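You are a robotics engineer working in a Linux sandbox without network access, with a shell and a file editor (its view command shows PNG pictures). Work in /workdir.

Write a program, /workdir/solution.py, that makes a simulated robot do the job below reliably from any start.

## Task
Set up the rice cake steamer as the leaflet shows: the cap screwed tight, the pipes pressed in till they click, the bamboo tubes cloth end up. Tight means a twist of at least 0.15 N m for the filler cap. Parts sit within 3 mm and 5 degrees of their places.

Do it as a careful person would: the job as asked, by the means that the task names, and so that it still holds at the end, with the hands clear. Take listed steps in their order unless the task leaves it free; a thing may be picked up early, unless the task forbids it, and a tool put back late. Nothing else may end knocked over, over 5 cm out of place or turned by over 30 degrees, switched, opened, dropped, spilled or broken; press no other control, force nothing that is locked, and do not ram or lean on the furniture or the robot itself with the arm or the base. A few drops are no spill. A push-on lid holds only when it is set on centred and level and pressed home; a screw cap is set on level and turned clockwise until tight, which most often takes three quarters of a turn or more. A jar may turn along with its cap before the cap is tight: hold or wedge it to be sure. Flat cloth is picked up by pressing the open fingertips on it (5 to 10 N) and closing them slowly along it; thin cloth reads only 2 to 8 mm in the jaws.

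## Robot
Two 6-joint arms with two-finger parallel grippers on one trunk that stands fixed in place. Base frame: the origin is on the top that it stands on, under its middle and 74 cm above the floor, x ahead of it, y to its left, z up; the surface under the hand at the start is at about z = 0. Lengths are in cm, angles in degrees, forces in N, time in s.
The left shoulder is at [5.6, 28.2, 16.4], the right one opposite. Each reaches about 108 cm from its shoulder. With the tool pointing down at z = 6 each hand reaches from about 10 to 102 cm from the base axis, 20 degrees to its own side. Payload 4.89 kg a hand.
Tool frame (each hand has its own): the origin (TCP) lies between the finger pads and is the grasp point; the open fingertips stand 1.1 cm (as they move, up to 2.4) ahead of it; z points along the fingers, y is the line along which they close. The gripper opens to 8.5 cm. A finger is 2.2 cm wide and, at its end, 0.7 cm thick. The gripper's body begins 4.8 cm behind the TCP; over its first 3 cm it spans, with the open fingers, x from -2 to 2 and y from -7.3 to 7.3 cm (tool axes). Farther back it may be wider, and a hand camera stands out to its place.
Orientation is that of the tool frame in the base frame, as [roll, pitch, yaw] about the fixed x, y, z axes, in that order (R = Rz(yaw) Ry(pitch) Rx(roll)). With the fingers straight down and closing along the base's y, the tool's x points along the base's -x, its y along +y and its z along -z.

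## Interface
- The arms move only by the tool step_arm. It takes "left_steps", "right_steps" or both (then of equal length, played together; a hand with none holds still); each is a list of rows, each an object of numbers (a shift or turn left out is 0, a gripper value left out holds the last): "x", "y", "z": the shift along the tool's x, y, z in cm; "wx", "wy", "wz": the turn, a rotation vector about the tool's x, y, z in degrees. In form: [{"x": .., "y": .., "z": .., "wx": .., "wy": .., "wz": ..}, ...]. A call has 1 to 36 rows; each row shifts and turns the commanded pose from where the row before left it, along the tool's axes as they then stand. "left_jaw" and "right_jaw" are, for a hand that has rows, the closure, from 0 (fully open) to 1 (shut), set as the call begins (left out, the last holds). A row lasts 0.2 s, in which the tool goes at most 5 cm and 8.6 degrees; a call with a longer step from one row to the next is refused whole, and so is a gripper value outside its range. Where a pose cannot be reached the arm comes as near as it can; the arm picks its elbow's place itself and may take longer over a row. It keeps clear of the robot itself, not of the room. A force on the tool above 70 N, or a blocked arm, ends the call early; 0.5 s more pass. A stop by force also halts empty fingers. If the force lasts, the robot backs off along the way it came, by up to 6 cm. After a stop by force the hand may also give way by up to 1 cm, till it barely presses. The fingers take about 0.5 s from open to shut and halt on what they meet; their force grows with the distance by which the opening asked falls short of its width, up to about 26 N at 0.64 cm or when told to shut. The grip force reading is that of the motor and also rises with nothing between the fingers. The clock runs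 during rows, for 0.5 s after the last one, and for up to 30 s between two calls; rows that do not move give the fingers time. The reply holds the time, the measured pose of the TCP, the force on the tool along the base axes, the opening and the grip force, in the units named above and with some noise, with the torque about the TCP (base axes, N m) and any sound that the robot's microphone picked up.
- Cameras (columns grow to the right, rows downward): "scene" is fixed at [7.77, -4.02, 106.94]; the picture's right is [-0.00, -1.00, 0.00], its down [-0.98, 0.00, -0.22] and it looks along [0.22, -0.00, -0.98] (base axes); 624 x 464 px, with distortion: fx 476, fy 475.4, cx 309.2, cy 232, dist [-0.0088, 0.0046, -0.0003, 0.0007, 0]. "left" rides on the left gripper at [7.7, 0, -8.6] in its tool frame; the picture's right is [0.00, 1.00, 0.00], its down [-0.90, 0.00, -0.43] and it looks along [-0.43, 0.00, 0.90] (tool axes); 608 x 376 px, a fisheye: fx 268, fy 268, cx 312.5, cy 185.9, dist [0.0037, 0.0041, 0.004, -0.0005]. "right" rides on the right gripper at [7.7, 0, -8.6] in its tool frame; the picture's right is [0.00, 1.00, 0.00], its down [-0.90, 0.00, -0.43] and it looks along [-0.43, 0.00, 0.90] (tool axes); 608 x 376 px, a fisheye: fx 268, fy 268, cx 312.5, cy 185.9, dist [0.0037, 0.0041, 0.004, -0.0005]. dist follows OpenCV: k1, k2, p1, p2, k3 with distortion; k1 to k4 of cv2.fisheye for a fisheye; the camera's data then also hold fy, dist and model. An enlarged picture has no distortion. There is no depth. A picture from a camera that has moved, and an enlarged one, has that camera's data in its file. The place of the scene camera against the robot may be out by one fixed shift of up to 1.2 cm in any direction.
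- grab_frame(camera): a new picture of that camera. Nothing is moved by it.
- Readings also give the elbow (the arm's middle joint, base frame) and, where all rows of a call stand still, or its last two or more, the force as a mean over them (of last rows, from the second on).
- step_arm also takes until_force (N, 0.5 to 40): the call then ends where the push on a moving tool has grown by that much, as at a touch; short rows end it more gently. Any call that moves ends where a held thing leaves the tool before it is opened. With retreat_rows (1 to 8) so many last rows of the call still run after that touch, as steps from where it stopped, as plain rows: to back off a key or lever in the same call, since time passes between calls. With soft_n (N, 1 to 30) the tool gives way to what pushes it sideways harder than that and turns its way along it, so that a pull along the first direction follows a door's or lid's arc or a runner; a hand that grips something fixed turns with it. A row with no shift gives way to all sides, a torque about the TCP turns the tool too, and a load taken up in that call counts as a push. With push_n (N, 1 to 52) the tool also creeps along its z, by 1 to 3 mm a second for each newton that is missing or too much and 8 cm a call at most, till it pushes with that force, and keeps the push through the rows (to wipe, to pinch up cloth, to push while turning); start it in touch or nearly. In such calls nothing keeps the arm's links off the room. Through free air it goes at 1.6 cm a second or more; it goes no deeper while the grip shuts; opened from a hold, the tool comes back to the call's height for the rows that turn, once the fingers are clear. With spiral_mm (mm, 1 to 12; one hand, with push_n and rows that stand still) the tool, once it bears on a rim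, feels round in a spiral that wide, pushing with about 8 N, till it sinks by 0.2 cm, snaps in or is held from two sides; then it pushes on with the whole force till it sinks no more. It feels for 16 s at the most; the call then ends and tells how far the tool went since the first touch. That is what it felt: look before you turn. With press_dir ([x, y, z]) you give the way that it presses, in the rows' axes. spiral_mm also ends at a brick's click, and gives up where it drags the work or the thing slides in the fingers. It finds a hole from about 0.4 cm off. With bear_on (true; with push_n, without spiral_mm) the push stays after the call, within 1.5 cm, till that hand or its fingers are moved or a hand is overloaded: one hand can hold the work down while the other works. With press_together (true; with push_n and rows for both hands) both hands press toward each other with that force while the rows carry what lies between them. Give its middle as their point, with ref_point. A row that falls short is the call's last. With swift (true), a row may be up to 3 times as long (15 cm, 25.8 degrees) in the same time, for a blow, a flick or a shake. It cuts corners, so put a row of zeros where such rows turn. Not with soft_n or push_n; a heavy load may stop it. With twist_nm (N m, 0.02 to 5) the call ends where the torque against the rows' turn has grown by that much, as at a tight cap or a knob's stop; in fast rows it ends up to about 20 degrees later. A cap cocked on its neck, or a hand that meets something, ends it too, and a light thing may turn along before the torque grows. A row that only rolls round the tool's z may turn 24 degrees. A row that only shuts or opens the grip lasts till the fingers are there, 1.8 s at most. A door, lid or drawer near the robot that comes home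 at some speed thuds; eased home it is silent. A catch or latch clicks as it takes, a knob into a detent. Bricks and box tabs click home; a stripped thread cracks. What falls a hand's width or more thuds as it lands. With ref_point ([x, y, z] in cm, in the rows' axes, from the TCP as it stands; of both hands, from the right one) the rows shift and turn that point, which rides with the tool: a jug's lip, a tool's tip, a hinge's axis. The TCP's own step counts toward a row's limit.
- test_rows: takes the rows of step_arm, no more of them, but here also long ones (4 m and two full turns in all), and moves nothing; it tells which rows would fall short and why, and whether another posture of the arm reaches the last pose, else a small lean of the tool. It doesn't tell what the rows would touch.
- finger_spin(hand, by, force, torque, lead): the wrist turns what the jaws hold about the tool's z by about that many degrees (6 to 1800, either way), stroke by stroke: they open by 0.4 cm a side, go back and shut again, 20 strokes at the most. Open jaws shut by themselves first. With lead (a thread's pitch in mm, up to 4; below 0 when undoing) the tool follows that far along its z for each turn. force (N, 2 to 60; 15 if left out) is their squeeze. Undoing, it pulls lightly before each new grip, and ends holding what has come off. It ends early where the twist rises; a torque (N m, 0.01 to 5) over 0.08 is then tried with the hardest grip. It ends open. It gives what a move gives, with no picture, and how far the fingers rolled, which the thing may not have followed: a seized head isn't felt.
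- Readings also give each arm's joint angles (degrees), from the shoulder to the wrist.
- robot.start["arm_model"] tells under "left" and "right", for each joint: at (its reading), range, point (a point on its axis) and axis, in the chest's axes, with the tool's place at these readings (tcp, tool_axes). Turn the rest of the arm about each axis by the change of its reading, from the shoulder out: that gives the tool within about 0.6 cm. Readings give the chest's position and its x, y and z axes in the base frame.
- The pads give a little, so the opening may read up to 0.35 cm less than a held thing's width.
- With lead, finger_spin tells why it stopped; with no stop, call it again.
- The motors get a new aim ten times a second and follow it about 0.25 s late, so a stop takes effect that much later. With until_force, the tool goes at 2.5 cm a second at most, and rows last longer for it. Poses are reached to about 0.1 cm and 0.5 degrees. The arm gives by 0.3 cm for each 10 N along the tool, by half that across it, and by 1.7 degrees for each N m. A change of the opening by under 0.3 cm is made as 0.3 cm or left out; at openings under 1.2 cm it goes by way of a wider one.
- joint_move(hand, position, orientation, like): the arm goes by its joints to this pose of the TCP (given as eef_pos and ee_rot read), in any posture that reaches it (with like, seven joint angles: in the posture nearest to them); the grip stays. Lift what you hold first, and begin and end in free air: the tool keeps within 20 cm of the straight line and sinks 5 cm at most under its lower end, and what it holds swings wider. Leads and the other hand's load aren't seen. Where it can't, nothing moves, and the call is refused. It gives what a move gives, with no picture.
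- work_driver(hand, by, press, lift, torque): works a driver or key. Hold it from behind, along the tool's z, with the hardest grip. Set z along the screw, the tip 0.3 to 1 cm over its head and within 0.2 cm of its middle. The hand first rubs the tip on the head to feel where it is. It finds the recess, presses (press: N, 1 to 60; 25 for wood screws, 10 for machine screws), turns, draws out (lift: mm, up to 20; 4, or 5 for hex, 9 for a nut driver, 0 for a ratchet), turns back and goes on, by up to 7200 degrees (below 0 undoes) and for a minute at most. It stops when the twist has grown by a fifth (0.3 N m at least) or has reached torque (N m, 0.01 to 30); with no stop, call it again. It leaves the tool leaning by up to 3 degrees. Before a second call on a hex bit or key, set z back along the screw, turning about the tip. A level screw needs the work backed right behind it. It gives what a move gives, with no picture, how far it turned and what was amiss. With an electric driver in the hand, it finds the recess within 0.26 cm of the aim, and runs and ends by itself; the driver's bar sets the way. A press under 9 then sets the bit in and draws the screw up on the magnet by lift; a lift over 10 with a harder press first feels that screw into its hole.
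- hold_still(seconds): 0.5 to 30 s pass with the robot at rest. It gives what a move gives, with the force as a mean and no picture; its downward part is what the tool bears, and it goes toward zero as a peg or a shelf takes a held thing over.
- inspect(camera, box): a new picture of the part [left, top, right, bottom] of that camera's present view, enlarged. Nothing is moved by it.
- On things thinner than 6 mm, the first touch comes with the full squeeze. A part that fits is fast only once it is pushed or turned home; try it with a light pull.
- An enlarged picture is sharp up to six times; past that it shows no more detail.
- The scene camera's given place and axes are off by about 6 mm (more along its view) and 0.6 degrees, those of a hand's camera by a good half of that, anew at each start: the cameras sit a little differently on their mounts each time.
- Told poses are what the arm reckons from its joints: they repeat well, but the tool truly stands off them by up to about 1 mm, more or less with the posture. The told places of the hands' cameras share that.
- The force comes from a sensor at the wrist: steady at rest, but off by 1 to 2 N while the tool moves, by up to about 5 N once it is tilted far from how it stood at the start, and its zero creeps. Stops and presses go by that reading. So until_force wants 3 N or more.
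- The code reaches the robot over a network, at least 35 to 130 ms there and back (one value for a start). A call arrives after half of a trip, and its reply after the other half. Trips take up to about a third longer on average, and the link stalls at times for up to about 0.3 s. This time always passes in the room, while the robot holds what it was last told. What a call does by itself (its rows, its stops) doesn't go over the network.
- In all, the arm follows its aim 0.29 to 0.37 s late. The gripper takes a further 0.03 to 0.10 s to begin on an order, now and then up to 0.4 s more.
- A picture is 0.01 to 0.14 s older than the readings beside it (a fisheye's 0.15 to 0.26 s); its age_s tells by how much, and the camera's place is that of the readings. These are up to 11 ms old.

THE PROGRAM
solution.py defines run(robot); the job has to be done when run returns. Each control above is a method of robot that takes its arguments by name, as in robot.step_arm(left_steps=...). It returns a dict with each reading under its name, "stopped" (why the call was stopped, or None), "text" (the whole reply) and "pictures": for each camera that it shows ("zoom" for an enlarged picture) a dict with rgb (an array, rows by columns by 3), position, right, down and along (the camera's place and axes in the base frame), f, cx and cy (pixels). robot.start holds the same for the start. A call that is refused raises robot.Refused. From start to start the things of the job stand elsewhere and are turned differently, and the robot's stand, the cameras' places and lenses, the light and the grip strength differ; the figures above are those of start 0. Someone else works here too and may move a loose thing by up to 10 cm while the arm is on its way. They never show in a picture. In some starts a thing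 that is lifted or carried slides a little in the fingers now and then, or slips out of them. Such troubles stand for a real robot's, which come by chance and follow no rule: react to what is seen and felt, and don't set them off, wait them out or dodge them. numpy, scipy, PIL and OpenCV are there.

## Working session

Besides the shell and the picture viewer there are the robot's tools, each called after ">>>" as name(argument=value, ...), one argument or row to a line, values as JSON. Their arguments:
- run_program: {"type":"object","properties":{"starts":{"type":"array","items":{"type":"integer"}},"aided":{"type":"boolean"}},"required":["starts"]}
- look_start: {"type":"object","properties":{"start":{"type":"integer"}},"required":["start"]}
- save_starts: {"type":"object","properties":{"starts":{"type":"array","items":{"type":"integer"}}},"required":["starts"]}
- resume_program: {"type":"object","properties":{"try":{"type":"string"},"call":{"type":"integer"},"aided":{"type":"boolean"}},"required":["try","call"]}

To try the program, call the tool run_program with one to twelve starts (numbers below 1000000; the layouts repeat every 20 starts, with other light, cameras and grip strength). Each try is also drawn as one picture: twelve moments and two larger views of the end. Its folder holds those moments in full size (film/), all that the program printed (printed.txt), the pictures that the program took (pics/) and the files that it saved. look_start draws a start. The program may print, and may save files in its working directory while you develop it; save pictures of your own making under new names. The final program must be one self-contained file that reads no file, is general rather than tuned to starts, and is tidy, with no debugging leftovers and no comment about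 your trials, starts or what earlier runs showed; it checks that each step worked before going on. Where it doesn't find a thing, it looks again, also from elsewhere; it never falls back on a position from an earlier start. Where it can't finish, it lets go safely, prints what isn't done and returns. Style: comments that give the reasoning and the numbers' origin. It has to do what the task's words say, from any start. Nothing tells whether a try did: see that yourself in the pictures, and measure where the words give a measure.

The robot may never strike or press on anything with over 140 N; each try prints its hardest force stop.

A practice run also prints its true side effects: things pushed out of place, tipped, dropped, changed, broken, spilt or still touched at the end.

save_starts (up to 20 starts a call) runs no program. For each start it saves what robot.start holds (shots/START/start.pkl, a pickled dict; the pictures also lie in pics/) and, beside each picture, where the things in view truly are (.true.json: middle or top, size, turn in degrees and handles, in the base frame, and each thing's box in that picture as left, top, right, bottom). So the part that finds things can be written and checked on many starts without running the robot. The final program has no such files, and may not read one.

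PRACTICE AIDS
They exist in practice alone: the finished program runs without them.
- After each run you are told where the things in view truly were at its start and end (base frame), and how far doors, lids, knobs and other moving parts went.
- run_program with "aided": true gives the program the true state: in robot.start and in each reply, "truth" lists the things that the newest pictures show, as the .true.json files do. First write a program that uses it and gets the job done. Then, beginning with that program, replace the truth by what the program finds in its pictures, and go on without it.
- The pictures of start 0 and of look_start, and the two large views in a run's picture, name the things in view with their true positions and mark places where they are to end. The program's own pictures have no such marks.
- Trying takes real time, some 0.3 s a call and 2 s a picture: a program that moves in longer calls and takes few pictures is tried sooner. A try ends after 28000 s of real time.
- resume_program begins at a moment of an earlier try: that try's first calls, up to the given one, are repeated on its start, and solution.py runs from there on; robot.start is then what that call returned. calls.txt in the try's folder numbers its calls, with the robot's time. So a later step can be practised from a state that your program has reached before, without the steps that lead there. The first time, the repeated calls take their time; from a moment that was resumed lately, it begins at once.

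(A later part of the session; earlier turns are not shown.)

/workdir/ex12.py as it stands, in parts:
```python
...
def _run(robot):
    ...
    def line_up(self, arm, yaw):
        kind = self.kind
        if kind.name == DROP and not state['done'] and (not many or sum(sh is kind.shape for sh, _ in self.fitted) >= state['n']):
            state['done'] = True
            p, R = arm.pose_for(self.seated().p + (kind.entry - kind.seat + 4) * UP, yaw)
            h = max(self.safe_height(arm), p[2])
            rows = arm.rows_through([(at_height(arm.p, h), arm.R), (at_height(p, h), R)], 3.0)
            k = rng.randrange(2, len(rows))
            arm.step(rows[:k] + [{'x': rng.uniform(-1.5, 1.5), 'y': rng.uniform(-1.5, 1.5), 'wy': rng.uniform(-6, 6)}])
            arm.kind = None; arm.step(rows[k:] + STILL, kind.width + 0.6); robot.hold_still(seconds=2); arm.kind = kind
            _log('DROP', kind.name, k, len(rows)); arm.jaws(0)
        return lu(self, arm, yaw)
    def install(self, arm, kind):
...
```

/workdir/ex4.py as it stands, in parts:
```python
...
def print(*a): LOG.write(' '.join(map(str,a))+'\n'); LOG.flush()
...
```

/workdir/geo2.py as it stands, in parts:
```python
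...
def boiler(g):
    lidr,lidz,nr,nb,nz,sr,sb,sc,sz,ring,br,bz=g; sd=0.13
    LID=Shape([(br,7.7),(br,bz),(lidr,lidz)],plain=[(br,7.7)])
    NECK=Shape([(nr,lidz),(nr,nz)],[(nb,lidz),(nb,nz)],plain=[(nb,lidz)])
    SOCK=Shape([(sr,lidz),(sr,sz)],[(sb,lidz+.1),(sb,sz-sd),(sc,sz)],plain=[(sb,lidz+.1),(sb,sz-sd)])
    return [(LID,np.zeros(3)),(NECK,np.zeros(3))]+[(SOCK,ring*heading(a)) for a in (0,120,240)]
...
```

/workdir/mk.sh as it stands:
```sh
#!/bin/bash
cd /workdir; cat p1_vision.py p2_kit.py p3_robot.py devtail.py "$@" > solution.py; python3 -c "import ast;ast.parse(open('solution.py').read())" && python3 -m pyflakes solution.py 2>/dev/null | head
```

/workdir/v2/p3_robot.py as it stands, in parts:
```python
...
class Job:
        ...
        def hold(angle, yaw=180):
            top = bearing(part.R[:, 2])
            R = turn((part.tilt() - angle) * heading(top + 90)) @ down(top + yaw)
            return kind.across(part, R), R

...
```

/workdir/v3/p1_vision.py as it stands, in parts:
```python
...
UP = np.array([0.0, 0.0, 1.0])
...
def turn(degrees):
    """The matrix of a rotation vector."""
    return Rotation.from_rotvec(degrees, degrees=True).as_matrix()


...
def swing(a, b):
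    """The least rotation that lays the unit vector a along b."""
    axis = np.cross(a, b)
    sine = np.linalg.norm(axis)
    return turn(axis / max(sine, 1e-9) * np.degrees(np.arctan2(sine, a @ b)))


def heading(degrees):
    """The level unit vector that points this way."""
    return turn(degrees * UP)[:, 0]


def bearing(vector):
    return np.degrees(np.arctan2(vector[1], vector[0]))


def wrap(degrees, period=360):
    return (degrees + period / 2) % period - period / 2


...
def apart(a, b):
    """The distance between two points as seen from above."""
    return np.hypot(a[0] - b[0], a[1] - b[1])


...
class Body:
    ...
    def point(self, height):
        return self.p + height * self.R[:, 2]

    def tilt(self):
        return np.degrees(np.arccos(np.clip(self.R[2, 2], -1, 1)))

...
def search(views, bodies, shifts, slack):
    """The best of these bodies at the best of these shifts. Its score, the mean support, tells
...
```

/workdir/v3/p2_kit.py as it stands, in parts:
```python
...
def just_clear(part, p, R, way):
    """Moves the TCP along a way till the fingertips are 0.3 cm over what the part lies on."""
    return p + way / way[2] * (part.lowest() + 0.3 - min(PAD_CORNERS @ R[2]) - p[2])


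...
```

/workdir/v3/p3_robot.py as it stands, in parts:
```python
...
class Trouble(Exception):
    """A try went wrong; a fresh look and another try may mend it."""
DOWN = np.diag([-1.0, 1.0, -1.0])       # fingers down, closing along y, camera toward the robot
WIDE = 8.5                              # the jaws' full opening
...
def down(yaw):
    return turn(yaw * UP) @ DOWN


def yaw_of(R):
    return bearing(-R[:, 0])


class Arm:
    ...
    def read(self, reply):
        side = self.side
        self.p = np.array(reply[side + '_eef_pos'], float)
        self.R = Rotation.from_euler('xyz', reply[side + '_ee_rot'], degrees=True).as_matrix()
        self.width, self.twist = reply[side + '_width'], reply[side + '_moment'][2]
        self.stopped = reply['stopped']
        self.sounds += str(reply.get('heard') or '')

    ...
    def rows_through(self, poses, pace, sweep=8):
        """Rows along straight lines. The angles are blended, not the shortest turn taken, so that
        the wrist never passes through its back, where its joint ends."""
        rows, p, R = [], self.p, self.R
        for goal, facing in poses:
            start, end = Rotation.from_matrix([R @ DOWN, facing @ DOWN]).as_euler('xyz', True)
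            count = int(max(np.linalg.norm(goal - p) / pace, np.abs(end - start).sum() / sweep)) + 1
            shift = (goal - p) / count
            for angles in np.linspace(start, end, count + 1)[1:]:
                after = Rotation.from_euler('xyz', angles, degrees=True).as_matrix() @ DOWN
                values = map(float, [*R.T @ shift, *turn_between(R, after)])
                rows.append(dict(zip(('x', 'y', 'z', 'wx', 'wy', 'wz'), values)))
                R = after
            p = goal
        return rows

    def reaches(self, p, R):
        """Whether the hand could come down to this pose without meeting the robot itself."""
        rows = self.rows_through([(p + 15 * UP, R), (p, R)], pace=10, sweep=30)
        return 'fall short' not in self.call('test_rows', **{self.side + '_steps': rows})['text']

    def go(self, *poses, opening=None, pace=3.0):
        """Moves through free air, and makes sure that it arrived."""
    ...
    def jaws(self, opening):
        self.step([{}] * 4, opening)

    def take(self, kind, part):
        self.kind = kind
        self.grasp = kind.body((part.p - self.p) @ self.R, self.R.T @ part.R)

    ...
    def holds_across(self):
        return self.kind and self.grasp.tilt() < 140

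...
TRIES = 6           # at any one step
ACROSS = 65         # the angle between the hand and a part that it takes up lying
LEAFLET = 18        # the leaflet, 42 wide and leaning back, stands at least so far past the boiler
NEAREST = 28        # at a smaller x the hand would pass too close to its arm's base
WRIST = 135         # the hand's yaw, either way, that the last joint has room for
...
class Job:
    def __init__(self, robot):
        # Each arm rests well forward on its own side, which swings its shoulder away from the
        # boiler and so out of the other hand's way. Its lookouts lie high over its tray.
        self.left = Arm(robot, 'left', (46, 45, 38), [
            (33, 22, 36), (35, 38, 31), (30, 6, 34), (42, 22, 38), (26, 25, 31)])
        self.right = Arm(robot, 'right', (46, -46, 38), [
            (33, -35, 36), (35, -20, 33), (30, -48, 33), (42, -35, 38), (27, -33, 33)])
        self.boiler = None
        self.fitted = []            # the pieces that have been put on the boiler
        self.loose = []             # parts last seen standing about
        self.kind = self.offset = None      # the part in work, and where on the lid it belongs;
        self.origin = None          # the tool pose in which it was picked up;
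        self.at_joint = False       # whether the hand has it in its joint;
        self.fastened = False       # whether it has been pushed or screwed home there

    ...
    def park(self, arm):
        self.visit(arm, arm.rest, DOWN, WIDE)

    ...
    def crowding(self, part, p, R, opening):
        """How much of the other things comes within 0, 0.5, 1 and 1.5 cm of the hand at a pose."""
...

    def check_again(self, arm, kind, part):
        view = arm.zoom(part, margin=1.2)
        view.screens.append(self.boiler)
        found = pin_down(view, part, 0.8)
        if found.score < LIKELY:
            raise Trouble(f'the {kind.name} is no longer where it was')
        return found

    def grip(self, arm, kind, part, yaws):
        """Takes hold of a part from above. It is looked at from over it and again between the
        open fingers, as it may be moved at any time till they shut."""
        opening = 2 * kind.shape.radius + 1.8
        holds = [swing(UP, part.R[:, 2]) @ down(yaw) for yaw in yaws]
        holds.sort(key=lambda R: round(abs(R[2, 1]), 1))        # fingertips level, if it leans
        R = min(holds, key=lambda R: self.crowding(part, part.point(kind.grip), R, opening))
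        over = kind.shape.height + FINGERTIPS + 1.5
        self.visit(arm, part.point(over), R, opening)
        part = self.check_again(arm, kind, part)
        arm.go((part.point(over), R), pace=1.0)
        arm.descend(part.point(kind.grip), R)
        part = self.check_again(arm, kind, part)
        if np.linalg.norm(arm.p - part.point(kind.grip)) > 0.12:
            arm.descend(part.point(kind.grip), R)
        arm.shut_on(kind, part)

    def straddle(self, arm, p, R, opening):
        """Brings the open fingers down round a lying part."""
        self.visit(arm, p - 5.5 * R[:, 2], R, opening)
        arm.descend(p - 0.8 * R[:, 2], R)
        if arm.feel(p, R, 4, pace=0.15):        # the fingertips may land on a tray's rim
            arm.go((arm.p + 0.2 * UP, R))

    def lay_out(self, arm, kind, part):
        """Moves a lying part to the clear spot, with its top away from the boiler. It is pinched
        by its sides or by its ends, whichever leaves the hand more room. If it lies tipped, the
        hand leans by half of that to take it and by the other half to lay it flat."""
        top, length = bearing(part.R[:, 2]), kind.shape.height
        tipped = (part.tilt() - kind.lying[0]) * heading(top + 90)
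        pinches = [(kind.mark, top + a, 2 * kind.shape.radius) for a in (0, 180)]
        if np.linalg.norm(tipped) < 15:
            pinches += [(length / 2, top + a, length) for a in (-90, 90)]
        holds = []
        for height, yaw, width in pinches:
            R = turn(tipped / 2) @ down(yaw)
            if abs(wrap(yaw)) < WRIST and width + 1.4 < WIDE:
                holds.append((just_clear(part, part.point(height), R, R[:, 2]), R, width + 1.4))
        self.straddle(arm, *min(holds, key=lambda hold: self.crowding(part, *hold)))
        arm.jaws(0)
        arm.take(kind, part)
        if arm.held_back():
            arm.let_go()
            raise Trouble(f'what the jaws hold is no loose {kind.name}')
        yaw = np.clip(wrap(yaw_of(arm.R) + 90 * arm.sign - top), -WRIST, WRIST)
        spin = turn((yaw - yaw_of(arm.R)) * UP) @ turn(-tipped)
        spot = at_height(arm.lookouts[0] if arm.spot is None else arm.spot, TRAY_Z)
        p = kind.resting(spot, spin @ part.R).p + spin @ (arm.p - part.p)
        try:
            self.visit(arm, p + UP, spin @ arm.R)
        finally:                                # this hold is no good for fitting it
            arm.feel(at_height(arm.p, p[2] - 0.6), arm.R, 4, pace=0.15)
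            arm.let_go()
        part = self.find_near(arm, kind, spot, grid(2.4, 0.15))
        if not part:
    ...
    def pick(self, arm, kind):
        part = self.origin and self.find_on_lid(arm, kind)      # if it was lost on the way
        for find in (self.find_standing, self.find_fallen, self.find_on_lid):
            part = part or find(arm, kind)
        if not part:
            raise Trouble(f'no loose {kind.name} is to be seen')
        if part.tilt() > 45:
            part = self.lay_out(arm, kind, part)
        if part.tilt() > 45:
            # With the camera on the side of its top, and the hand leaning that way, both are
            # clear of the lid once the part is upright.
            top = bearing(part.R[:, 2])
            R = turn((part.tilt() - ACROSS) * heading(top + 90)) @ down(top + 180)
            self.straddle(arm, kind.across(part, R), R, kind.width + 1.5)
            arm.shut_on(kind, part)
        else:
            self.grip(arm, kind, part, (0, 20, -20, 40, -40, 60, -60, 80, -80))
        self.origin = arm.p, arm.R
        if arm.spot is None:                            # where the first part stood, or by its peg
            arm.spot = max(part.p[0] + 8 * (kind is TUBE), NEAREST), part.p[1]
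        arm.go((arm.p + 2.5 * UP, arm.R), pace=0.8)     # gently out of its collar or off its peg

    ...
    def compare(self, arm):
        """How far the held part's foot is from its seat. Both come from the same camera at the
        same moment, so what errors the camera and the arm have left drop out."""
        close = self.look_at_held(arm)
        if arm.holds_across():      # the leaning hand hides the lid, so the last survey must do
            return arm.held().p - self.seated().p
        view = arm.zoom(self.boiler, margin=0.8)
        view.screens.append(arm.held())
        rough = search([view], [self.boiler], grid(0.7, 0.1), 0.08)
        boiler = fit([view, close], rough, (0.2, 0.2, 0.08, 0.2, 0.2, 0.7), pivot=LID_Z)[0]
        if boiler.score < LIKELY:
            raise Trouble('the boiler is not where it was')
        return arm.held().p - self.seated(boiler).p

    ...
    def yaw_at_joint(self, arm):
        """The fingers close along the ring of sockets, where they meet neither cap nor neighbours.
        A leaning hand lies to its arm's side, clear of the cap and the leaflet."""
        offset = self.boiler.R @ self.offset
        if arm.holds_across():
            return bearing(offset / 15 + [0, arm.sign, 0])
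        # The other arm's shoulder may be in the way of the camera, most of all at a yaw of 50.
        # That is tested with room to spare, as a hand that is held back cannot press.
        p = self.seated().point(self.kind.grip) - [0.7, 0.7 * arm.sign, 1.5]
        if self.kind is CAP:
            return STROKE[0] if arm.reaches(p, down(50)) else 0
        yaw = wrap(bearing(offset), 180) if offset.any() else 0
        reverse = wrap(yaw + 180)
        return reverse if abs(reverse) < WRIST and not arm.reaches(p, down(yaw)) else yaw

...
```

>>> run_program(
  starts=[2,3,5,6],
  aided=true,
)

```text
start 2: the program ran to its end; ended at 945 s after 504 calls; force stops 0; side effects: none; picture: runs/046_start2/film.png
truly, at the start (base frame, cm): tin boiler middle [36.2, 1.9, 5.5], turned -93.0 degrees; bamboo tube middle [35.2, -20.3, 6.4], turned -84.0 degrees; bamboo tube middle [36.1, -28.7, 6.4], turned -84.0 degrees; bamboo tube middle [37.1, -37.2, 6.4], turned -84.0 degrees; filler sieve middle [32.2, 30.4, 2.1], turned -100.0 degrees; steam pipe middle [45.4, 41.8, 3.1], turned -100.0 degrees; steam pipe middle [43.9, 33.5, 3.1], turned -100.0 degrees; steam pipe middle [42.5, 25.1, 3.1], turned -100.0 degrees; filler cap middle [33.9, 40.3, 2.1], turned -100.0 degrees; steamer leaflet middle [65.6, 1.6, 13.3], turned -90.0 degrees; yellow t-shirt middle [51.0, 63.3, 2.6], its own corners (two of the hem, then the upper outer ends) [[47.5, 65.0, 0.2], [46.1, 63.1, 0.2], [50.9, 54.6, 0.1], [42.3, 73.0, 0.1]], the middle of its top edge [52.0, 68.6, 0.2], 24% lying open; beige parts tray middle [40.0, 34.2, 0.8], turned -100.0 degrees; beige peg tray middle [36.1, -28.7, 1.1], turned -84.0 degrees
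truly, at the end (base frame, cm): tin boiler middle [36.1, 1.9, 5.5], turned -93.0 degrees; bamboo tube middle [35.2, -20.3, 6.4], turned -84.0 degrees; bamboo tube middle [36.1, -28.7, 6.4], turned -84.0 degrees; bamboo tube middle [37.1, -37.2, 6.4], turned -84.0 degrees; steam pipe middle [32.8, -3.1, 11.2], turned -43.0 degrees; steam pipe middle [20.9, 27.7, 1.2], turned 154.0 degrees; steam pipe middle [42.1, 1.6, 11.2], turned -103.0 degrees; filler cap middle [36.1, 1.9, 11.6], turned 165.0 degrees; beige parts tray middle [40.0, 34.2, 0.8], turned -100.0 degrees; yellow t-shirt middle [51.0, 63.3, 2.6], its own corners (two of the hem, then the upper outer ends) [[47.5, 65.0, 0.2], [46.1, 63.1, 0.2], [50.9, 54.6, 0.1], [42.3, 73.0, 0.1]], the middle of its top edge [52.0, 68.6, 0.2], 24% lying open; beige peg tray middle [36.1, -28.7, 1.1], turned -84.0 degrees
the pipe slipped out of the fingers; trying again
the left hand fell short of [21. 28.  8.]; trying again
the left hand fell short of [21. 28.  8.]; trying again
the left hand fell short of [21. 28.  8.]; trying again
the left hand fell short of [21. 28.  8.]; trying again
Stopping: the left hand fell short of [21. 28.  8.]. Not fitted: pipe, tube, tube, tube

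start 3: the program ran to its end; ended at 1326 s after 735 calls; force stops 0; side effects: none; picture: runs/046_start3/film.png
truly, at the start (base frame, cm): tin boiler middle [32.5, -8.0, 5.5], turned -86.0 degrees; bamboo tube middle [32.5, -29.8, 6.4], turned -88.0 degrees; bamboo tube middle [32.8, -38.3, 6.4], turned -88.0 degrees; bamboo tube middle [33.1, -46.8, 6.4], turned -88.0 degrees; filler sieve middle [26.6, 20.3, 2.1], turned -103.0 degrees; steam pipe middle [40.4, 30.9, 3.1], turned -103.0 degrees; steam pipe middle [38.4, 22.6, 3.1], turned -103.0 degrees; steam pipe middle [36.5, 14.4, 3.1], turned -103.0 degrees; filler cap middle [28.9, 30.0, 2.1], turned -103.0 degrees; steamer leaflet middle [60.7, -9.5, 13.3], turned -90.0 degrees; yellow t-shirt middle [46.0, 53.3, 2.6], its own corners (two of the hem, then the upper outer ends) [[42.5, 55.0, 0.2], [41.1, 53.1, 0.2], [45.9, 44.6, 0.1], [37.3, 63.0, 0.1]], the middle of its top edge [47.0, 58.6, 0.2], 24% lying open
truly, at the end (base frame, cm): tin boiler middle [32.5, -8.0, 5.5], turned -86.0 degrees; bamboo tube middle [32.5, -29.8, 6.4], turned -88.0 degrees; bamboo tube middle [32.8, -38.3, 6.4], turned -88.0 degrees; bamboo tube middle [33.1, -46.8, 6.4], turned -88.0 degrees; steam pipe middle [28.0, 26.1, 1.6], turned 176.0 degrees; steam pipe middle [38.5, -7.6, 11.2], turned -101.0 degrees; steam pipe middle [29.9, -13.4, 11.2], turned -39.0 degrees; filler cap middle [32.5, -8.0, 11.6], turned 162.0 degrees; yellow t-shirt middle [46.0, 53.3, 2.6], its own corners (two of the hem, then the upper outer ends) [[42.5, 55.0, 0.2], [41.1, 53.1, 0.2], [45.9, 44.6, 0.1], [37.3, 63.0, 0.1]], the middle of its top edge [47.0, 58.6, 0.2], 24% lying open; beige peg tray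 middle [32.8, -38.3, 1.1], turned -88.0 degrees; beige parts tray middle [34.5, 23.5, 0.8], turned -103.0 degrees
the sieve is no longer where it was; trying again
the pipe slipped out of the fingers; trying again
the left hand fell short of [28. 31. 18.]; trying again
the left hand fell short of [28. 31. 18.]; trying again
the left hand fell short of [28. 31. 18.]; trying again
the left hand fell short of [28. 31. 18.]; trying again
the left hand fell short of [28. 30. 18.]; trying again
Stopping: the left hand fell short of [28. 31. 18.]. Not fitted: pipe, tube, tube, tube

start 5: the program ran to its end; ended at 1159 s after 692 calls; force stops 0; side effects: none; picture: runs/046_start5/film.png
truly, at the start (base frame, cm): tin boiler middle [35.7, 2.3, 5.5], turned -88.0 degrees; bamboo tube middle [35.1, -21.2, 6.4], turned -84.0 degrees; bamboo tube middle [36.0, -29.6, 6.4], turned -84.0 degrees; bamboo tube middle [36.9, -38.1, 6.4], turned -84.0 degrees; filler sieve middle [31.0, 31.2, 2.1], turned -98.0 degrees; steam pipe middle [43.7, 43.0, 3.1], turned -98.0 degrees; steam pipe middle [42.6, 34.6, 3.1], turned -98.0 degrees; steam pipe middle [41.4, 26.2, 3.1], turned -98.0 degrees; filler cap middle [32.4, 41.1, 2.1], turned -98.0 degrees; yellow t-shirt middle [51.0, 63.3, 2.6], its own corners (two of the hem, then the upper outer ends) [[47.5, 65.0, 0.2], [46.1, 63.1, 0.2], [50.9, 54.6, 0.1], [42.3, 73.0, 0.1]], the middle of its top edge [52.0, 68.6, 0.2], 24% lying open; beige parts tray middle [38.6, 35.2, 0.8], turned -98.0 degrees; steamer leaflet middle [65.6, 1.6, 13.3], turned -90.0 degrees
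truly, at the end (base frame, cm): tin boiler middle [35.8, 2.2, 5.5], turned -88.0 degrees; bamboo tube middle [35.1, -21.2, 6.4], turned -84.0 degrees; bamboo tube middle [36.0, -29.6, 6.4], turned -84.0 degrees; bamboo tube middle [36.9, -38.1, 6.4], turned -84.0 degrees; steam pipe middle [33.0, -3.1, 11.2], turned -38.0 degrees; steam pipe middle [30.8, 31.4, 1.6], turned 175.0 degrees; steam pipe middle [41.8, 2.5, 11.2], turned -99.0 degrees; filler cap middle [35.8, 2.2, 11.6], turned 166.0 degrees; beige parts tray middle [38.6, 35.2, 0.8], turned -98.0 degrees; yellow t-shirt middle [51.0, 63.3, 2.6], its own corners (two of the hem, then the upper outer ends) [[47.5, 65.0, 0.2], [46.1, 63.1, 0.2], [50.9, 54.6, 0.1], [42.3, 73.0, 0.1]], the middle of its top edge [52.0, 68.6, 0.2], 24% lying open; beige peg tray middle [36.0, -29.6, 1.1], turned -84.0 degrees
the pipe slipped out of the fingers; trying again
the left hand fell short of [31. 36. 18.]; trying again
the left hand fell short of [31. 36. 18.]; trying again
the left hand fell short of [31. 36. 18.]; trying again
the left hand fell short of [31. 36. 18.]; trying again
the left hand fell short of [31. 36. 18.]; trying again
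Stopping: the left hand fell short of [31. 36. 18.]. Not fitted: pipe, tube, tube, tube

start 6: the program ran to its end; ended at 1505 s after 787 calls; force stops 0; side effects: none; picture: runs/046_start6/film.png
truly, at the start (base frame, cm): tin boiler middle [31.9, -8.4, 5.5], turned -95.0 degrees; bamboo tube middle [32.0, -29.2, 6.4], turned -90.0 degrees; bamboo tube middle [32.0, -37.7, 6.4], turned -90.0 degrees; bamboo tube middle [32.0, -46.2, 6.4], turned -90.0 degrees; filler sieve middle [26.0, 19.7, 2.1], turned -102.0 degrees; steam pipe middle [39.6, 30.5, 3.1], turned -102.0 degrees; steam pipe middle [37.8, 22.2, 3.1], turned -102.0 degrees; steam pipe middle [36.0, 13.9, 3.1], turned -102.0 degrees; filler cap middle [28.1, 29.4, 2.1], turned -102.0 degrees; steamer leaflet middle [60.6, -8.4, 13.3], turned -90.0 degrees; beige parts tray middle [33.9, 23.1, 0.8], turned -102.0 degrees; beige peg tray middle [32.0, -37.7, 1.1], turned -90.0 degrees; yellow t-shirt middle [46.0, 53.3, 2.6], its own corners (two of the hem, then the upper outer ends) [[42.5, 55.0, 0.2], [41.1, 53.1, 0.2], [45.9, 44.6, 0.1], [37.3, 63.0, 0.1]], the middle of its top edge [47.0, 58.6, 0.2], 24% lying open
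truly, at the end (base frame, cm): tin boiler middle [31.8, -8.5, 5.5], turned -95.0 degrees; bamboo tube middle [32.0, -29.2, 6.4], turned -90.0 degrees; bamboo tube middle [32.0, -37.7, 6.4], turned -90.0 degrees; bamboo tube middle [32.0, -46.2, 6.4], turned -90.0 degrees; steam pipe middle [28.0, 19.7, 1.6], turned 176.0 degrees; steam pipe middle [28.4, -13.4, 11.2], turned -48.0 degrees; steam pipe middle [37.8, -9.1, 11.2], turned -108.0 degrees; filler cap middle [31.8, -8.5, 11.6], turned 163.0 degrees; yellow t-shirt middle [46.0, 53.3, 2.6], its own corners (two of the hem, then the upper outer ends) [[42.5, 55.0, 0.2], [41.1, 53.1, 0.2], [45.9, 44.6, 0.1], [37.3, 63.0, 0.1]], the middle of its top edge [47.0, 58.6, 0.2], 24% lying open; beige peg tray middle [32.0, -37.7, 1.1], turned -90.0 degrees
the pipe slipped out of the fingers; trying again
the left hand fell short of [28. 22.  4.]; trying again
the left hand fell short of [28. 22.  4.]; trying again
the left hand fell short of [28. 22.  4.]; trying again
the left hand fell short of [28. 22.  4.]; trying again
the left hand fell short of [28. 22.  4.]; trying again
Stopping: the left hand fell short of [28. 22.  4.]. Not fitted: pipe, tube, tube, tube
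```

```bash
cd /workdir && python3 - <<'EOF'
def edit(name, pairs):
    s=open(name).read()
    for a,b in pairs:
        assert s.count(a)==1,(name,a,s.count(a))
        s=s.replace(a,b)
    open(name,'w').write(s)
edit('p3_robot.py',[
("as_euler('xyz', True)\n            count","as_euler('ZXY', True)\n            count"),
("Rotation.from_euler('xyz', angles, degrees=True)","Rotation.from_euler('ZXY', angles, degrees=True)"),
("ACROSS = 65         # the angle between the hand and a part that it takes up lying\n",
 "LEAN = 17           # of the hand that takes up a lying part; more brings it too near its arm\n"),
("R = turn((part.tilt() - ACROSS) * heading(top + 90)) @ down(top + 180)","R = turn(LEAN * heading(top + 90)) @ down(top + 180)"),
("""        self.straddle(arm, *min(holds, key=lambda hold: self.crowding(part, *hold)))
""","""        holds.sort(key=lambda hold: (not arm.reaches(*hold[:2]), self.crowding(part, *hold)))
        self.straddle(arm, *holds[0])
"""),
])
EOF
./mk.sh ex12.py
```

```text
(no output)
```

>>> run_program(
  starts=[2,3,5],
  aided=true,
)

```text
start 2: the program ran to its end; ended at 1473 s after 726 calls; force stops 0; side effects: none; picture: runs/047_start2/film.png
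truly, at the start (base frame, cm): tin boiler middle [36.2, 1.9, 5.5], turned -93.0 degrees; bamboo tube middle [35.2, -20.3, 6.4], turned -84.0 degrees; bamboo tube middle [36.1, -28.7, 6.4], turned -84.0 degrees; bamboo tube middle [37.1, -37.2, 6.4], turned -84.0 degrees; filler sieve middle [32.2, 30.4, 2.1], turned -100.0 degrees; steam pipe middle [45.4, 41.8, 3.1], turned -100.0 degrees; steam pipe middle [43.9, 33.5, 3.1], turned -100.0 degrees; steam pipe middle [42.5, 25.1, 3.1], turned -100.0 degrees; filler cap middle [33.9, 40.3, 2.1], turned -100.0 degrees; steamer leaflet middle [65.6, 1.6, 13.3], turned -90.0 degrees; yellow t-shirt middle [51.0, 63.3, 2.6], its own corners (two of the hem, then the upper outer ends) [[47.5, 65.0, 0.2], [46.1, 63.1, 0.2], [50.9, 54.6, 0.1], [42.3, 73.0, 0.1]], the middle of its top edge [52.0, 68.6, 0.2], 24% lying open; beige parts tray middle [40.0, 34.2, 0.8], turned -100.0 degrees; beige peg tray middle [36.1, -28.7, 1.1], turned -84.0 degrees
truly, at the end (base frame, cm): tin boiler middle [36.2, 1.9, 5.5], turned -93.0 degrees; bamboo tube middle [35.2, -20.3, 6.4], turned -84.0 degrees; bamboo tube middle [36.1, -28.7, 6.4], turned -84.0 degrees; bamboo tube middle [37.1, -37.2, 6.4], turned -84.0 degrees; steam pipe middle [42.2, 1.5, 11.2], turned -104.0 degrees; steam pipe middle [32.2, 30.6, 1.6], turned -18.0 degrees; steam pipe middle [32.9, -3.1, 11.2], turned -44.0 degrees; filler cap middle [36.2, 1.9, 11.6], turned 165.0 degrees; beige parts tray middle [40.0, 34.2, 0.8], turned -100.0 degrees; yellow t-shirt middle [51.0, 63.3, 2.6], its own corners (two of the hem, then the upper outer ends) [[47.5, 65.0, 0.2], [46.1, 63.1, 0.2], [50.9, 54.6, 0.1], [42.3, 73.0, 0.1]], the middle of its top edge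 [52.0, 68.6, 0.2], 24% lying open; beige peg tray middle [36.1, -28.7, 1.1], turned -84.0 degrees
the pipe slipped out of the fingers; trying again
the left hand fell short of [33.  9. 17.]; trying again
the left hand fell short of [33.  9. 17.]; trying again
the left hand fell short of [33.  9. 14.]; trying again
the left hand fell short of [33.  9. 17.]; trying again
Stopping: the left hand fell short of [33.  9. 14.]. Not fitted: pipe, tube, tube, tube

start 3: the program ran to its end; ended at 527 s after 278 calls; force stops 0; side effects: none; picture: runs/047_start3/film.png
truly, at the start (base frame, cm): tin boiler middle [32.5, -8.0, 5.5], turned -86.0 degrees; bamboo tube middle [32.5, -29.8, 6.4], turned -88.0 degrees; bamboo tube middle [32.8, -38.3, 6.4], turned -88.0 degrees; bamboo tube middle [33.1, -46.8, 6.4], turned -88.0 degrees; filler sieve middle [26.6, 20.3, 2.1], turned -103.0 degrees; steam pipe middle [40.4, 30.9, 3.1], turned -103.0 degrees; steam pipe middle [38.4, 22.6, 3.1], turned -103.0 degrees; steam pipe middle [36.5, 14.4, 3.1], turned -103.0 degrees; filler cap middle [28.9, 30.0, 2.1], turned -103.0 degrees; steamer leaflet middle [60.7, -9.5, 13.3], turned -90.0 degrees; yellow t-shirt middle [46.0, 53.3, 2.6], its own corners (two of the hem, then the upper outer ends) [[42.5, 55.0, 0.2], [41.1, 53.1, 0.2], [45.9, 44.6, 0.1], [37.3, 63.0, 0.1]], the middle of its top edge [47.0, 58.6, 0.2], 24% lying open
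truly, at the end (base frame, cm): tin boiler middle [32.5, -8.0, 5.5], turned -86.0 degrees; bamboo tube middle [32.5, -29.8, 6.4], turned -88.0 degrees; bamboo tube middle [32.8, -38.3, 6.4], turned -88.0 degrees; bamboo tube middle [33.1, -46.8, 6.4], turned -88.0 degrees; steam pipe middle [37.1, 20.5, 1.6], turned 50.0 degrees; steam pipe middle [38.5, 22.7, 3.1], turned -103.0 degrees; steam pipe middle [29.9, -13.4, 11.2], turned -39.0 degrees; filler cap middle [32.5, -8.0, 11.6], turned 163.0 degrees; yellow t-shirt middle [46.0, 53.3, 2.6], its own corners (two of the hem, then the upper outer ends) [[42.5, 55.0, 0.2], [41.1, 53.1, 0.2], [45.9, 44.6, 0.1], [37.3, 63.0, 0.1]], the middle of its top edge [47.0, 58.6, 0.2], 24% lying open; beige peg tray middle [32.8, -38.3, 1.1], turned -88.0 degrees; beige parts tray middle [34.5, 23.5, 0.8], turned -103.0 degrees
the pipe slipped out of the fingers; trying again
something was in the way of the left hand; trying again
something was in the way of the left hand; trying again
something was in the way of the left hand; trying again
something was in the way of the left hand; trying again
something was in the way of the left hand; trying again
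Stopping: something was in the way of the left hand. Not fitted: pipe, pipe, tube, tube, tube

start 5: the program ran to its end; ended at 1644 s after 849 calls; force stops 0; side effects: none; picture: runs/047_start5/film.png
truly, at the start (base frame, cm): tin boiler middle [35.7, 2.3, 5.5], turned -88.0 degrees; bamboo tube middle [35.1, -21.2, 6.4], turned -84.0 degrees; bamboo tube middle [36.0, -29.6, 6.4], turned -84.0 degrees; bamboo tube middle [36.9, -38.1, 6.4], turned -84.0 degrees; filler sieve middle [31.0, 31.2, 2.1], turned -98.0 degrees; steam pipe middle [43.7, 43.0, 3.1], turned -98.0 degrees; steam pipe middle [42.6, 34.6, 3.1], turned -98.0 degrees; steam pipe middle [41.4, 26.2, 3.1], turned -98.0 degrees; filler cap middle [32.4, 41.1, 2.1], turned -98.0 degrees; yellow t-shirt middle [51.0, 63.3, 2.6], its own corners (two of the hem, then the upper outer ends) [[47.5, 65.0, 0.2], [46.1, 63.1, 0.2], [50.9, 54.6, 0.1], [42.3, 73.0, 0.1]], the middle of its top edge [52.0, 68.6, 0.2], 24% lying open; beige parts tray middle [38.6, 35.2, 0.8], turned -98.0 degrees; steamer leaflet middle [65.6, 1.6, 13.3], turned -90.0 degrees
truly, at the end (base frame, cm): tin boiler middle [35.6, 2.3, 5.5], turned -88.0 degrees; bamboo tube middle [35.1, -21.2, 6.4], turned -84.0 degrees; bamboo tube middle [36.0, -29.6, 6.4], turned -84.0 degrees; bamboo tube middle [36.9, -38.1, 6.4], turned -84.0 degrees; steam pipe middle [32.8, -3.0, 11.2], turned -36.0 degrees; steam pipe middle [31.1, 31.4, 1.6], turned 7.0 degrees; steam pipe middle [41.6, 2.5, 11.2], turned -97.0 degrees; filler cap middle [35.6, 2.3, 11.6], turned 164.0 degrees; beige parts tray middle [38.6, 35.2, 0.8], turned -98.0 degrees; yellow t-shirt middle [51.0, 63.3, 2.6], its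 own corners (two of the hem, then the upper outer ends) [[47.5, 65.0, 0.2], [46.1, 63.1, 0.2], [50.9, 54.6, 0.1], [42.3, 73.0, 0.1]], the middle of its top edge [52.0, 68.6, 0.2], 24% lying open; beige peg tray middle [36.0, -29.6, 1.1], turned -84.0 degrees
the pipe slipped out of the fingers; trying again
the left hand fell short of [32.  9. 17.]; trying again
the left hand fell short of [32.  9. 17.]; trying again
the pipe slipped out of the fingers; trying again
the left hand fell short of [32.  9. 17.]; trying again
the left hand fell short of [32.  9. 17.]; trying again
Stopping: the left hand fell short of [32.  9. 17.]. Not fitted: pipe, tube, tube, tube
```

```bash
cd /workdir && cat > ex15.py <<'EOF'
import re, collections
def run(robot):
    job = Job(robot); L, R = job.left, job.right
    job.park(L); job.park(R)
    L.go((np.array([32., 15, 25]), DOWN))
    why = {}
    def t(arm, p, Rm):
        tx = robot.test_rows(**{arm.side + '_steps': arm.rows_through([(p + 12 * UP, Rm), (p, Rm)], 10, 30)})['text']
        if 'fall short' not in tx: return '.'
        k = re.search(r'\(row \d+: ([^;]*)', tx).group(1)
        return why.setdefault(k, 'ABCDEFGH'[len(why)])
    tops = (50, 70, 90, 110, 130, 150)
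    for spot in ((28, 15), (28, 21), (31, 31)):
        print('pick', spot, [f'{lean}:' + ''.join(t(L, np.array([*spot, 2.7]), turn(lean * heading(top + 90)) @ down(wrap(top + 180))) for top in tops) for lean in (17, 26, 35)])
    yaws = (30, 50, 70, 90, 110, 130)
    for b in ((28, -9), (31, -14), (36, 2)):
        for a in (120, 0):
            p = np.array([*b, 12.7]) + 6 * heading(a)
            print('joint', b, a, [f'{lean}:' + ''.join(t(L, p, swing(down(y) @ turn([0, -lean, 0]).T @ -UP * 1, UP) @ down(y)) for y in yaws) for lean in (55, 65, 74, 83)])
    print(why, (swing(down(90) @ turn([0, -65, 0]).T @ -UP, UP) @ down(90)).round(2))
EOF
cat p1_vision.py p2_kit.py p3_robot.py ex15.py > solution.py; grep -n "pick pipe" runs/047_start5/log.txt | tail -2; grep -n "TROUBLE in install the left hand fell" -B3 runs/047_start5/log.txt | head -4 | cut -c1-200
```

```text
837:[730] pick pipe grasp [-2.78  0.    2.17] [ 0.99 -0.   -0.13]
954:[835] pick pipe grasp [-2.91 -0.    2.13] [ 0.99  0.   -0.12]
383-[323]    step l 26 {} [32.15, 9.24, 19.42] [179.3, -81.8, -81.2] F [-0.7, 0.7, -0.1] Mz 0.14 w 1.68 28.0 
384-[324]    step l 6 {'until_force': 6} [32.14, 9.23, 19.19] [179.4, -81.8, -81.3] F [-0.2, 1.2, 0.3] Mz 0.08 w 1.64 27.6 
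385-[325]    step l 2 {} [32.14, 9.23, 19.19] [179.3, -81.8, -81.2] F [-0.5, 1.2, 0.0] Mz 0.12 w 1.64 28.3 
386:[325] TROUBLE in install the left hand fell short of [32.  9. 17.]
```

>>> run_program(
  starts=[5],
  aided=true,
)

```text
start 5: the program ran to its end; ended at 22 s after 201 calls; force stops 0; side effects: none; picture: runs/048_start5/film.png
truly, at the start (base frame, cm): tin boiler middle [35.7, 2.3, 5.5], turned -88.0 degrees; bamboo tube middle [35.1, -21.2, 6.4], turned -84.0 degrees; bamboo tube middle [36.0, -29.6, 6.4], turned -84.0 degrees; bamboo tube middle [36.9, -38.1, 6.4], turned -84.0 degrees; filler sieve middle [31.0, 31.2, 2.1], turned -98.0 degrees; steam pipe middle [43.7, 43.0, 3.1], turned -98.0 degrees; steam pipe middle [42.6, 34.6, 3.1], turned -98.0 degrees; steam pipe middle [41.4, 26.2, 3.1], turned -98.0 degrees; filler cap middle [32.4, 41.1, 2.1], turned -98.0 degrees; yellow t-shirt middle [51.0, 63.3, 2.6], its own corners (two of the hem, then the upper outer ends) [[47.5, 65.0, 0.2], [46.1, 63.1, 0.2], [50.9, 54.6, 0.1], [42.3, 73.0, 0.1]], the middle of its top edge [52.0, 68.6, 0.2], 24% lying open; beige parts tray middle [38.6, 35.2, 0.8], turned -98.0 degrees; steamer leaflet middle [65.6, 1.6, 13.3], turned -90.0 degrees
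truly, at the end (base frame, cm): tin boiler middle [35.7, 2.3, 5.5], turned -88.0 degrees; bamboo tube middle [35.1, -21.2, 6.4], turned -84.0 degrees; bamboo tube middle [36.0, -29.6, 6.4], turned -84.0 degrees; bamboo tube middle [36.9, -38.1, 6.4], turned -84.0 degrees; filler sieve middle [31.0, 31.2, 2.1], turned -98.0 degrees; steam pipe middle [43.7, 43.0, 3.1], turned -98.0 degrees; steam pipe middle [42.6, 34.6, 3.1], turned -98.0 degrees; steam pipe middle [41.4, 26.2, 3.1], turned -98.0 degrees; filler cap middle [32.4, 41.1, 2.1], turned -98.0 degrees; beige parts tray middle [38.6, 35.2, 0.8], turned -98.0 degrees; steamer leaflet middle [65.6, 1.6, 13.3], turned -90.0 degrees; beige peg tray middle [36.0, -29.6, 1.1], turned -84.0 degrees
pick (28, 15) ['17:......', '26:...AAA', '35:..AAAA']
pick (28, 21) ['17:...AAA', '26:..AAAA', '35:..AAAA']
pick (31, 31) ['17:...AAA', '26:...AAA', '35:...AAA']
joint (28, -9) 120 ['55:.BB..C', '65:.BB..C', '74:.BB..C', '83:.BB.CC']
joint (28, -9) 0 ['55:BB...C', '65:BB...C', '74:BB...C', '83:AB..CC']
joint (31, -14) 120 ['55:BB...C', '65:BBB..C', '74:BBB..C', '83:BBB.CC']
joint (31, -14) 0 ['55:B...DC', '65:BB.DDE', '74:BB.DDE', '83:AB.DDE']
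joint (36, 2) 120 ['55:......', '65:A.....', '74:A.....', '83:A....C']
joint (36, 2) 0 ['55:......', '65:A.....', '74:A.....', '83:A....C']
{"the arm would meet the robot's body": 'A', 'the arm would meet the other arm': 'B', 'joint 6 at its end (1 is at the shoulder)': 'C', 'joint 3 at its end (1 is at the shoulder)': 'D', 'joint 3, 6 at its end (1 is at the shoulder)': 'E'} [[-0.   -1.    0.  ]
 [-0.42  0.    0.91]
 [-0.91  0.   -0.42]]
```

```bash
cd /workdir && sed -i 's/turn(\[0, -lean, 0\]).T/turn([0, lean, 0]).T/; s/turn(\[0, -65, 0\]).T/turn([0, 65, 0]).T/; s/yaws = (30, 50, 70, 90, 110, 130)/yaws = (30, 50, 70, 90, 110, 130, 150)/; s/for a in (120, 0)/for a in (120, 0)/' ex15.py && cat p1_vision.py p2_kit.py p3_robot.py ex15.py > solution.py
```

```text
(no output)
```

>>> run_program(
  starts=[5],
  aided=true,
)

```text
start 5: the program ran to its end; ended at 23 s after 225 calls; force stops 0; side effects: none; picture: runs/049_start5/film.png
truly, at the start (base frame, cm): tin boiler middle [35.7, 2.3, 5.5], turned -88.0 degrees; bamboo tube middle [35.1, -21.2, 6.4], turned -84.0 degrees; bamboo tube middle [36.0, -29.6, 6.4], turned -84.0 degrees; bamboo tube middle [36.9, -38.1, 6.4], turned -84.0 degrees; filler sieve middle [31.0, 31.2, 2.1], turned -98.0 degrees; steam pipe middle [43.7, 43.0, 3.1], turned -98.0 degrees; steam pipe middle [42.6, 34.6, 3.1], turned -98.0 degrees; steam pipe middle [41.4, 26.2, 3.1], turned -98.0 degrees; filler cap middle [32.4, 41.1, 2.1], turned -98.0 degrees; yellow t-shirt middle [51.0, 63.3, 2.6], its own corners (two of the hem, then the upper outer ends) [[47.5, 65.0, 0.2], [46.1, 63.1, 0.2], [50.9, 54.6, 0.1], [42.3, 73.0, 0.1]], the middle of its top edge [52.0, 68.6, 0.2], 24% lying open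; beige parts tray middle [38.6, 35.2, 0.8], turned -98.0 degrees; steamer leaflet middle [65.6, 1.6, 13.3], turned -90.0 degrees
truly, at the end (base frame, cm): tin boiler middle [35.7, 2.3, 5.5], turned -88.0 degrees; bamboo tube middle [35.1, -21.2, 6.4], turned -84.0 degrees; bamboo tube middle [36.0, -29.6, 6.4], turned -84.0 degrees; bamboo tube middle [36.9, -38.1, 6.4], turned -84.0 degrees; filler sieve middle [31.0, 31.2, 2.1], turned -98.0 degrees; steam pipe middle [43.7, 43.0, 3.1], turned -98.0 degrees; steam pipe middle [42.6, 34.6, 3.1], turned -98.0 degrees; steam pipe middle [41.4, 26.2, 3.1], turned -98.0 degrees; filler cap middle [32.4, 41.1, 2.1], turned -98.0 degrees; beige parts tray middle [38.6, 35.2, 0.8], turned -98.0 degrees; steamer leaflet middle [65.6, 1.6, 13.3], turned -90.0 degrees; beige peg tray middle [36.0, -29.6, 1.1], turned -84.0 degrees
pick (28, 15) ['17:......', '26:...AAA', '35:..AAAA']
pick (28, 21) ['17:...AAA', '26:..AAAA', '35:..AAAA']
pick (31, 31) ['17:...AAA', '26:...AAA', '35:...AAA']
joint (28, -9) 120 ['55:.....BB', '65:.....BB', '74:.....BB', '83:....CBB']
joint (28, -9) 0 ['55:.....BB', '65:.....BB', '74:.....BB', '83:.....BB']
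joint (31, -14) 120 ['55:.....BB', '65:.....BB', '74:.....BB', '83:.....BB']
joint (31, -14) 0 ['55:.....BB', '65:.....BB', '74:.....BB', '83:.....BB']
joint (36, 2) 120 ['55:....AAB', '65:....AAB', '74:....AAB', '83:....AAA']
joint (36, 2) 0 ['55:......B', '65:......B', '74:......B', '83:......B']
{"the arm would meet the robot's body": 'A', 'joint 6 at its end (1 is at the shoulder)': 'B', 'joint 4, 6 at its end (1 is at the shoulder)': 'C'} [[-0.   -1.   -0.  ]
 [-0.42  0.   -0.91]
 [ 0.91  0.   -0.42]]
```

```bash
cd /workdir && python3 - <<'EOF'
def edit(name, pairs):
    s=open(name).read()
    for a,b in pairs:
        assert s.count(a)==1,(name,a,s.count(a))
        s=s.replace(a,b)
    open(name,'w').write(s)
s=open('p3_robot.py').read()
a=s.index("        pinches = [(kind.mark, top + a"); b=s.index("        arm.jaws(0)\n        arm.take(kind, part)")
edit('p3_robot.py',[
("LEAN = 17           # of the hand that takes up a lying part; more brings it too near its arm\n",
 "LEAN = 17           # of the hand that takes up a lying part; it keeps the camera off the tray\n"
 "OUTWARD = 70        # the way that a hand leans, to its own side; past 90 it meets its shoulder\n"),
(s[a:b],'''        pinches = [(kind.mark, a, 2 * kind.shape.radius) for a in (0, 180)]
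        if np.linalg.norm(tipped) < 15:
            pinches.append((length / 2, -90 * arm.sign, length))
        holds = []
        for height, yaw, width in pinches:
            R = turn(tipped / 2) @ down(top + yaw)
            if abs(yaw_of(R)) < WRIST and width + 1.4 < WIDE:
                holds.append((just_clear(part, part.point(height), R, R[:, 2]), R, width + 1.4))
        self.straddle(arm, *self.choose_hold(arm, part, holds))
'''),
("""        yaw = np.clip(wrap(yaw_of(arm.R) + 90 * arm.sign - top), -WRIST, WRIST)
        spin = turn((yaw - yaw_of(arm.R)) * UP) @ turn(-tipped)
""","""        spin = turn((OUTWARD * arm.sign - top) * UP) @ turn(-tipped)
"""),
("""            return bearing(offset / 15 + [0, arm.sign, 0])
""","""            return OUTWARD * arm.sign
"""),
("""        offset = self.boiler.R @ self.offset
        if arm.holds_across():
""","""        if arm.holds_across():
"""),
("""        yaw = wrap(bearing(offset), 180) if offset.any() else 0
""","""        yaw = wrap(bearing(self.boiler.R @ self.offset), 180) if self.offset.any() else 0
"""),
("""    def check_again(self, arm, kind, part):
""",'''    def choose_hold(self, arm, part, holds):
        """Of these (place, orientation, opening), the roomiest that the arm reaches. After a try
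        in vain the fingers come from another side, as something unseen may lie next to the part."""
        def drawbacks(hold):
            alike = [apart(p, hold[0]) < 1.5 and abs(R[:, 1] @ hold[1][:, 1]) > 0.85
                     for p, R, _ in self.tried]
            return sum(alike), self.crowding(part, *hold)

        for hold in sorted(holds, key=drawbacks):
            if arm.reaches(*hold[:2]):
                self.tried.append(hold)
                return hold
        raise Trouble(f'the {self.kind.name} is out of reach')

    def check_again(self, arm, kind, part):
'''),
("""        holds = [swing(UP, part.R[:, 2]) @ down(yaw) for yaw in yaws]
        holds.sort(key=lambda R: round(abs(R[2, 1]), 1))        # fingertips level, if it leans
        R = min(holds, key=lambda R: self.crowding(part, part.point(kind.grip), R, opening))
""","""        facings = [swing(UP, part.R[:, 2]) @ down(yaw) for yaw in yaws]
        facings.sort(key=lambda R: round(abs(R[2, 1]), 1))      # fingertips level, if it leans
        R = self.choose_hold(arm, part, [(part.point(kind.grip), R, opening) for R in facings])[1]
"""),
("""        self.origin = arm.p, arm.R
""","""        self.origin, self.tried = (arm.p, arm.R), []
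"""),
("""        self.loose = []             # parts last seen standing about
""","""        self.loose = []             # parts last seen standing about
        self.tried = []             # holds tried since a part was last picked up
"""),
])
EOF
awk 'length>100{print FILENAME": "FNR": "length}' p1_vision.py p2_kit.py p3_robot.py; ./mk.sh ex12.py
```

```text
(no output)
```

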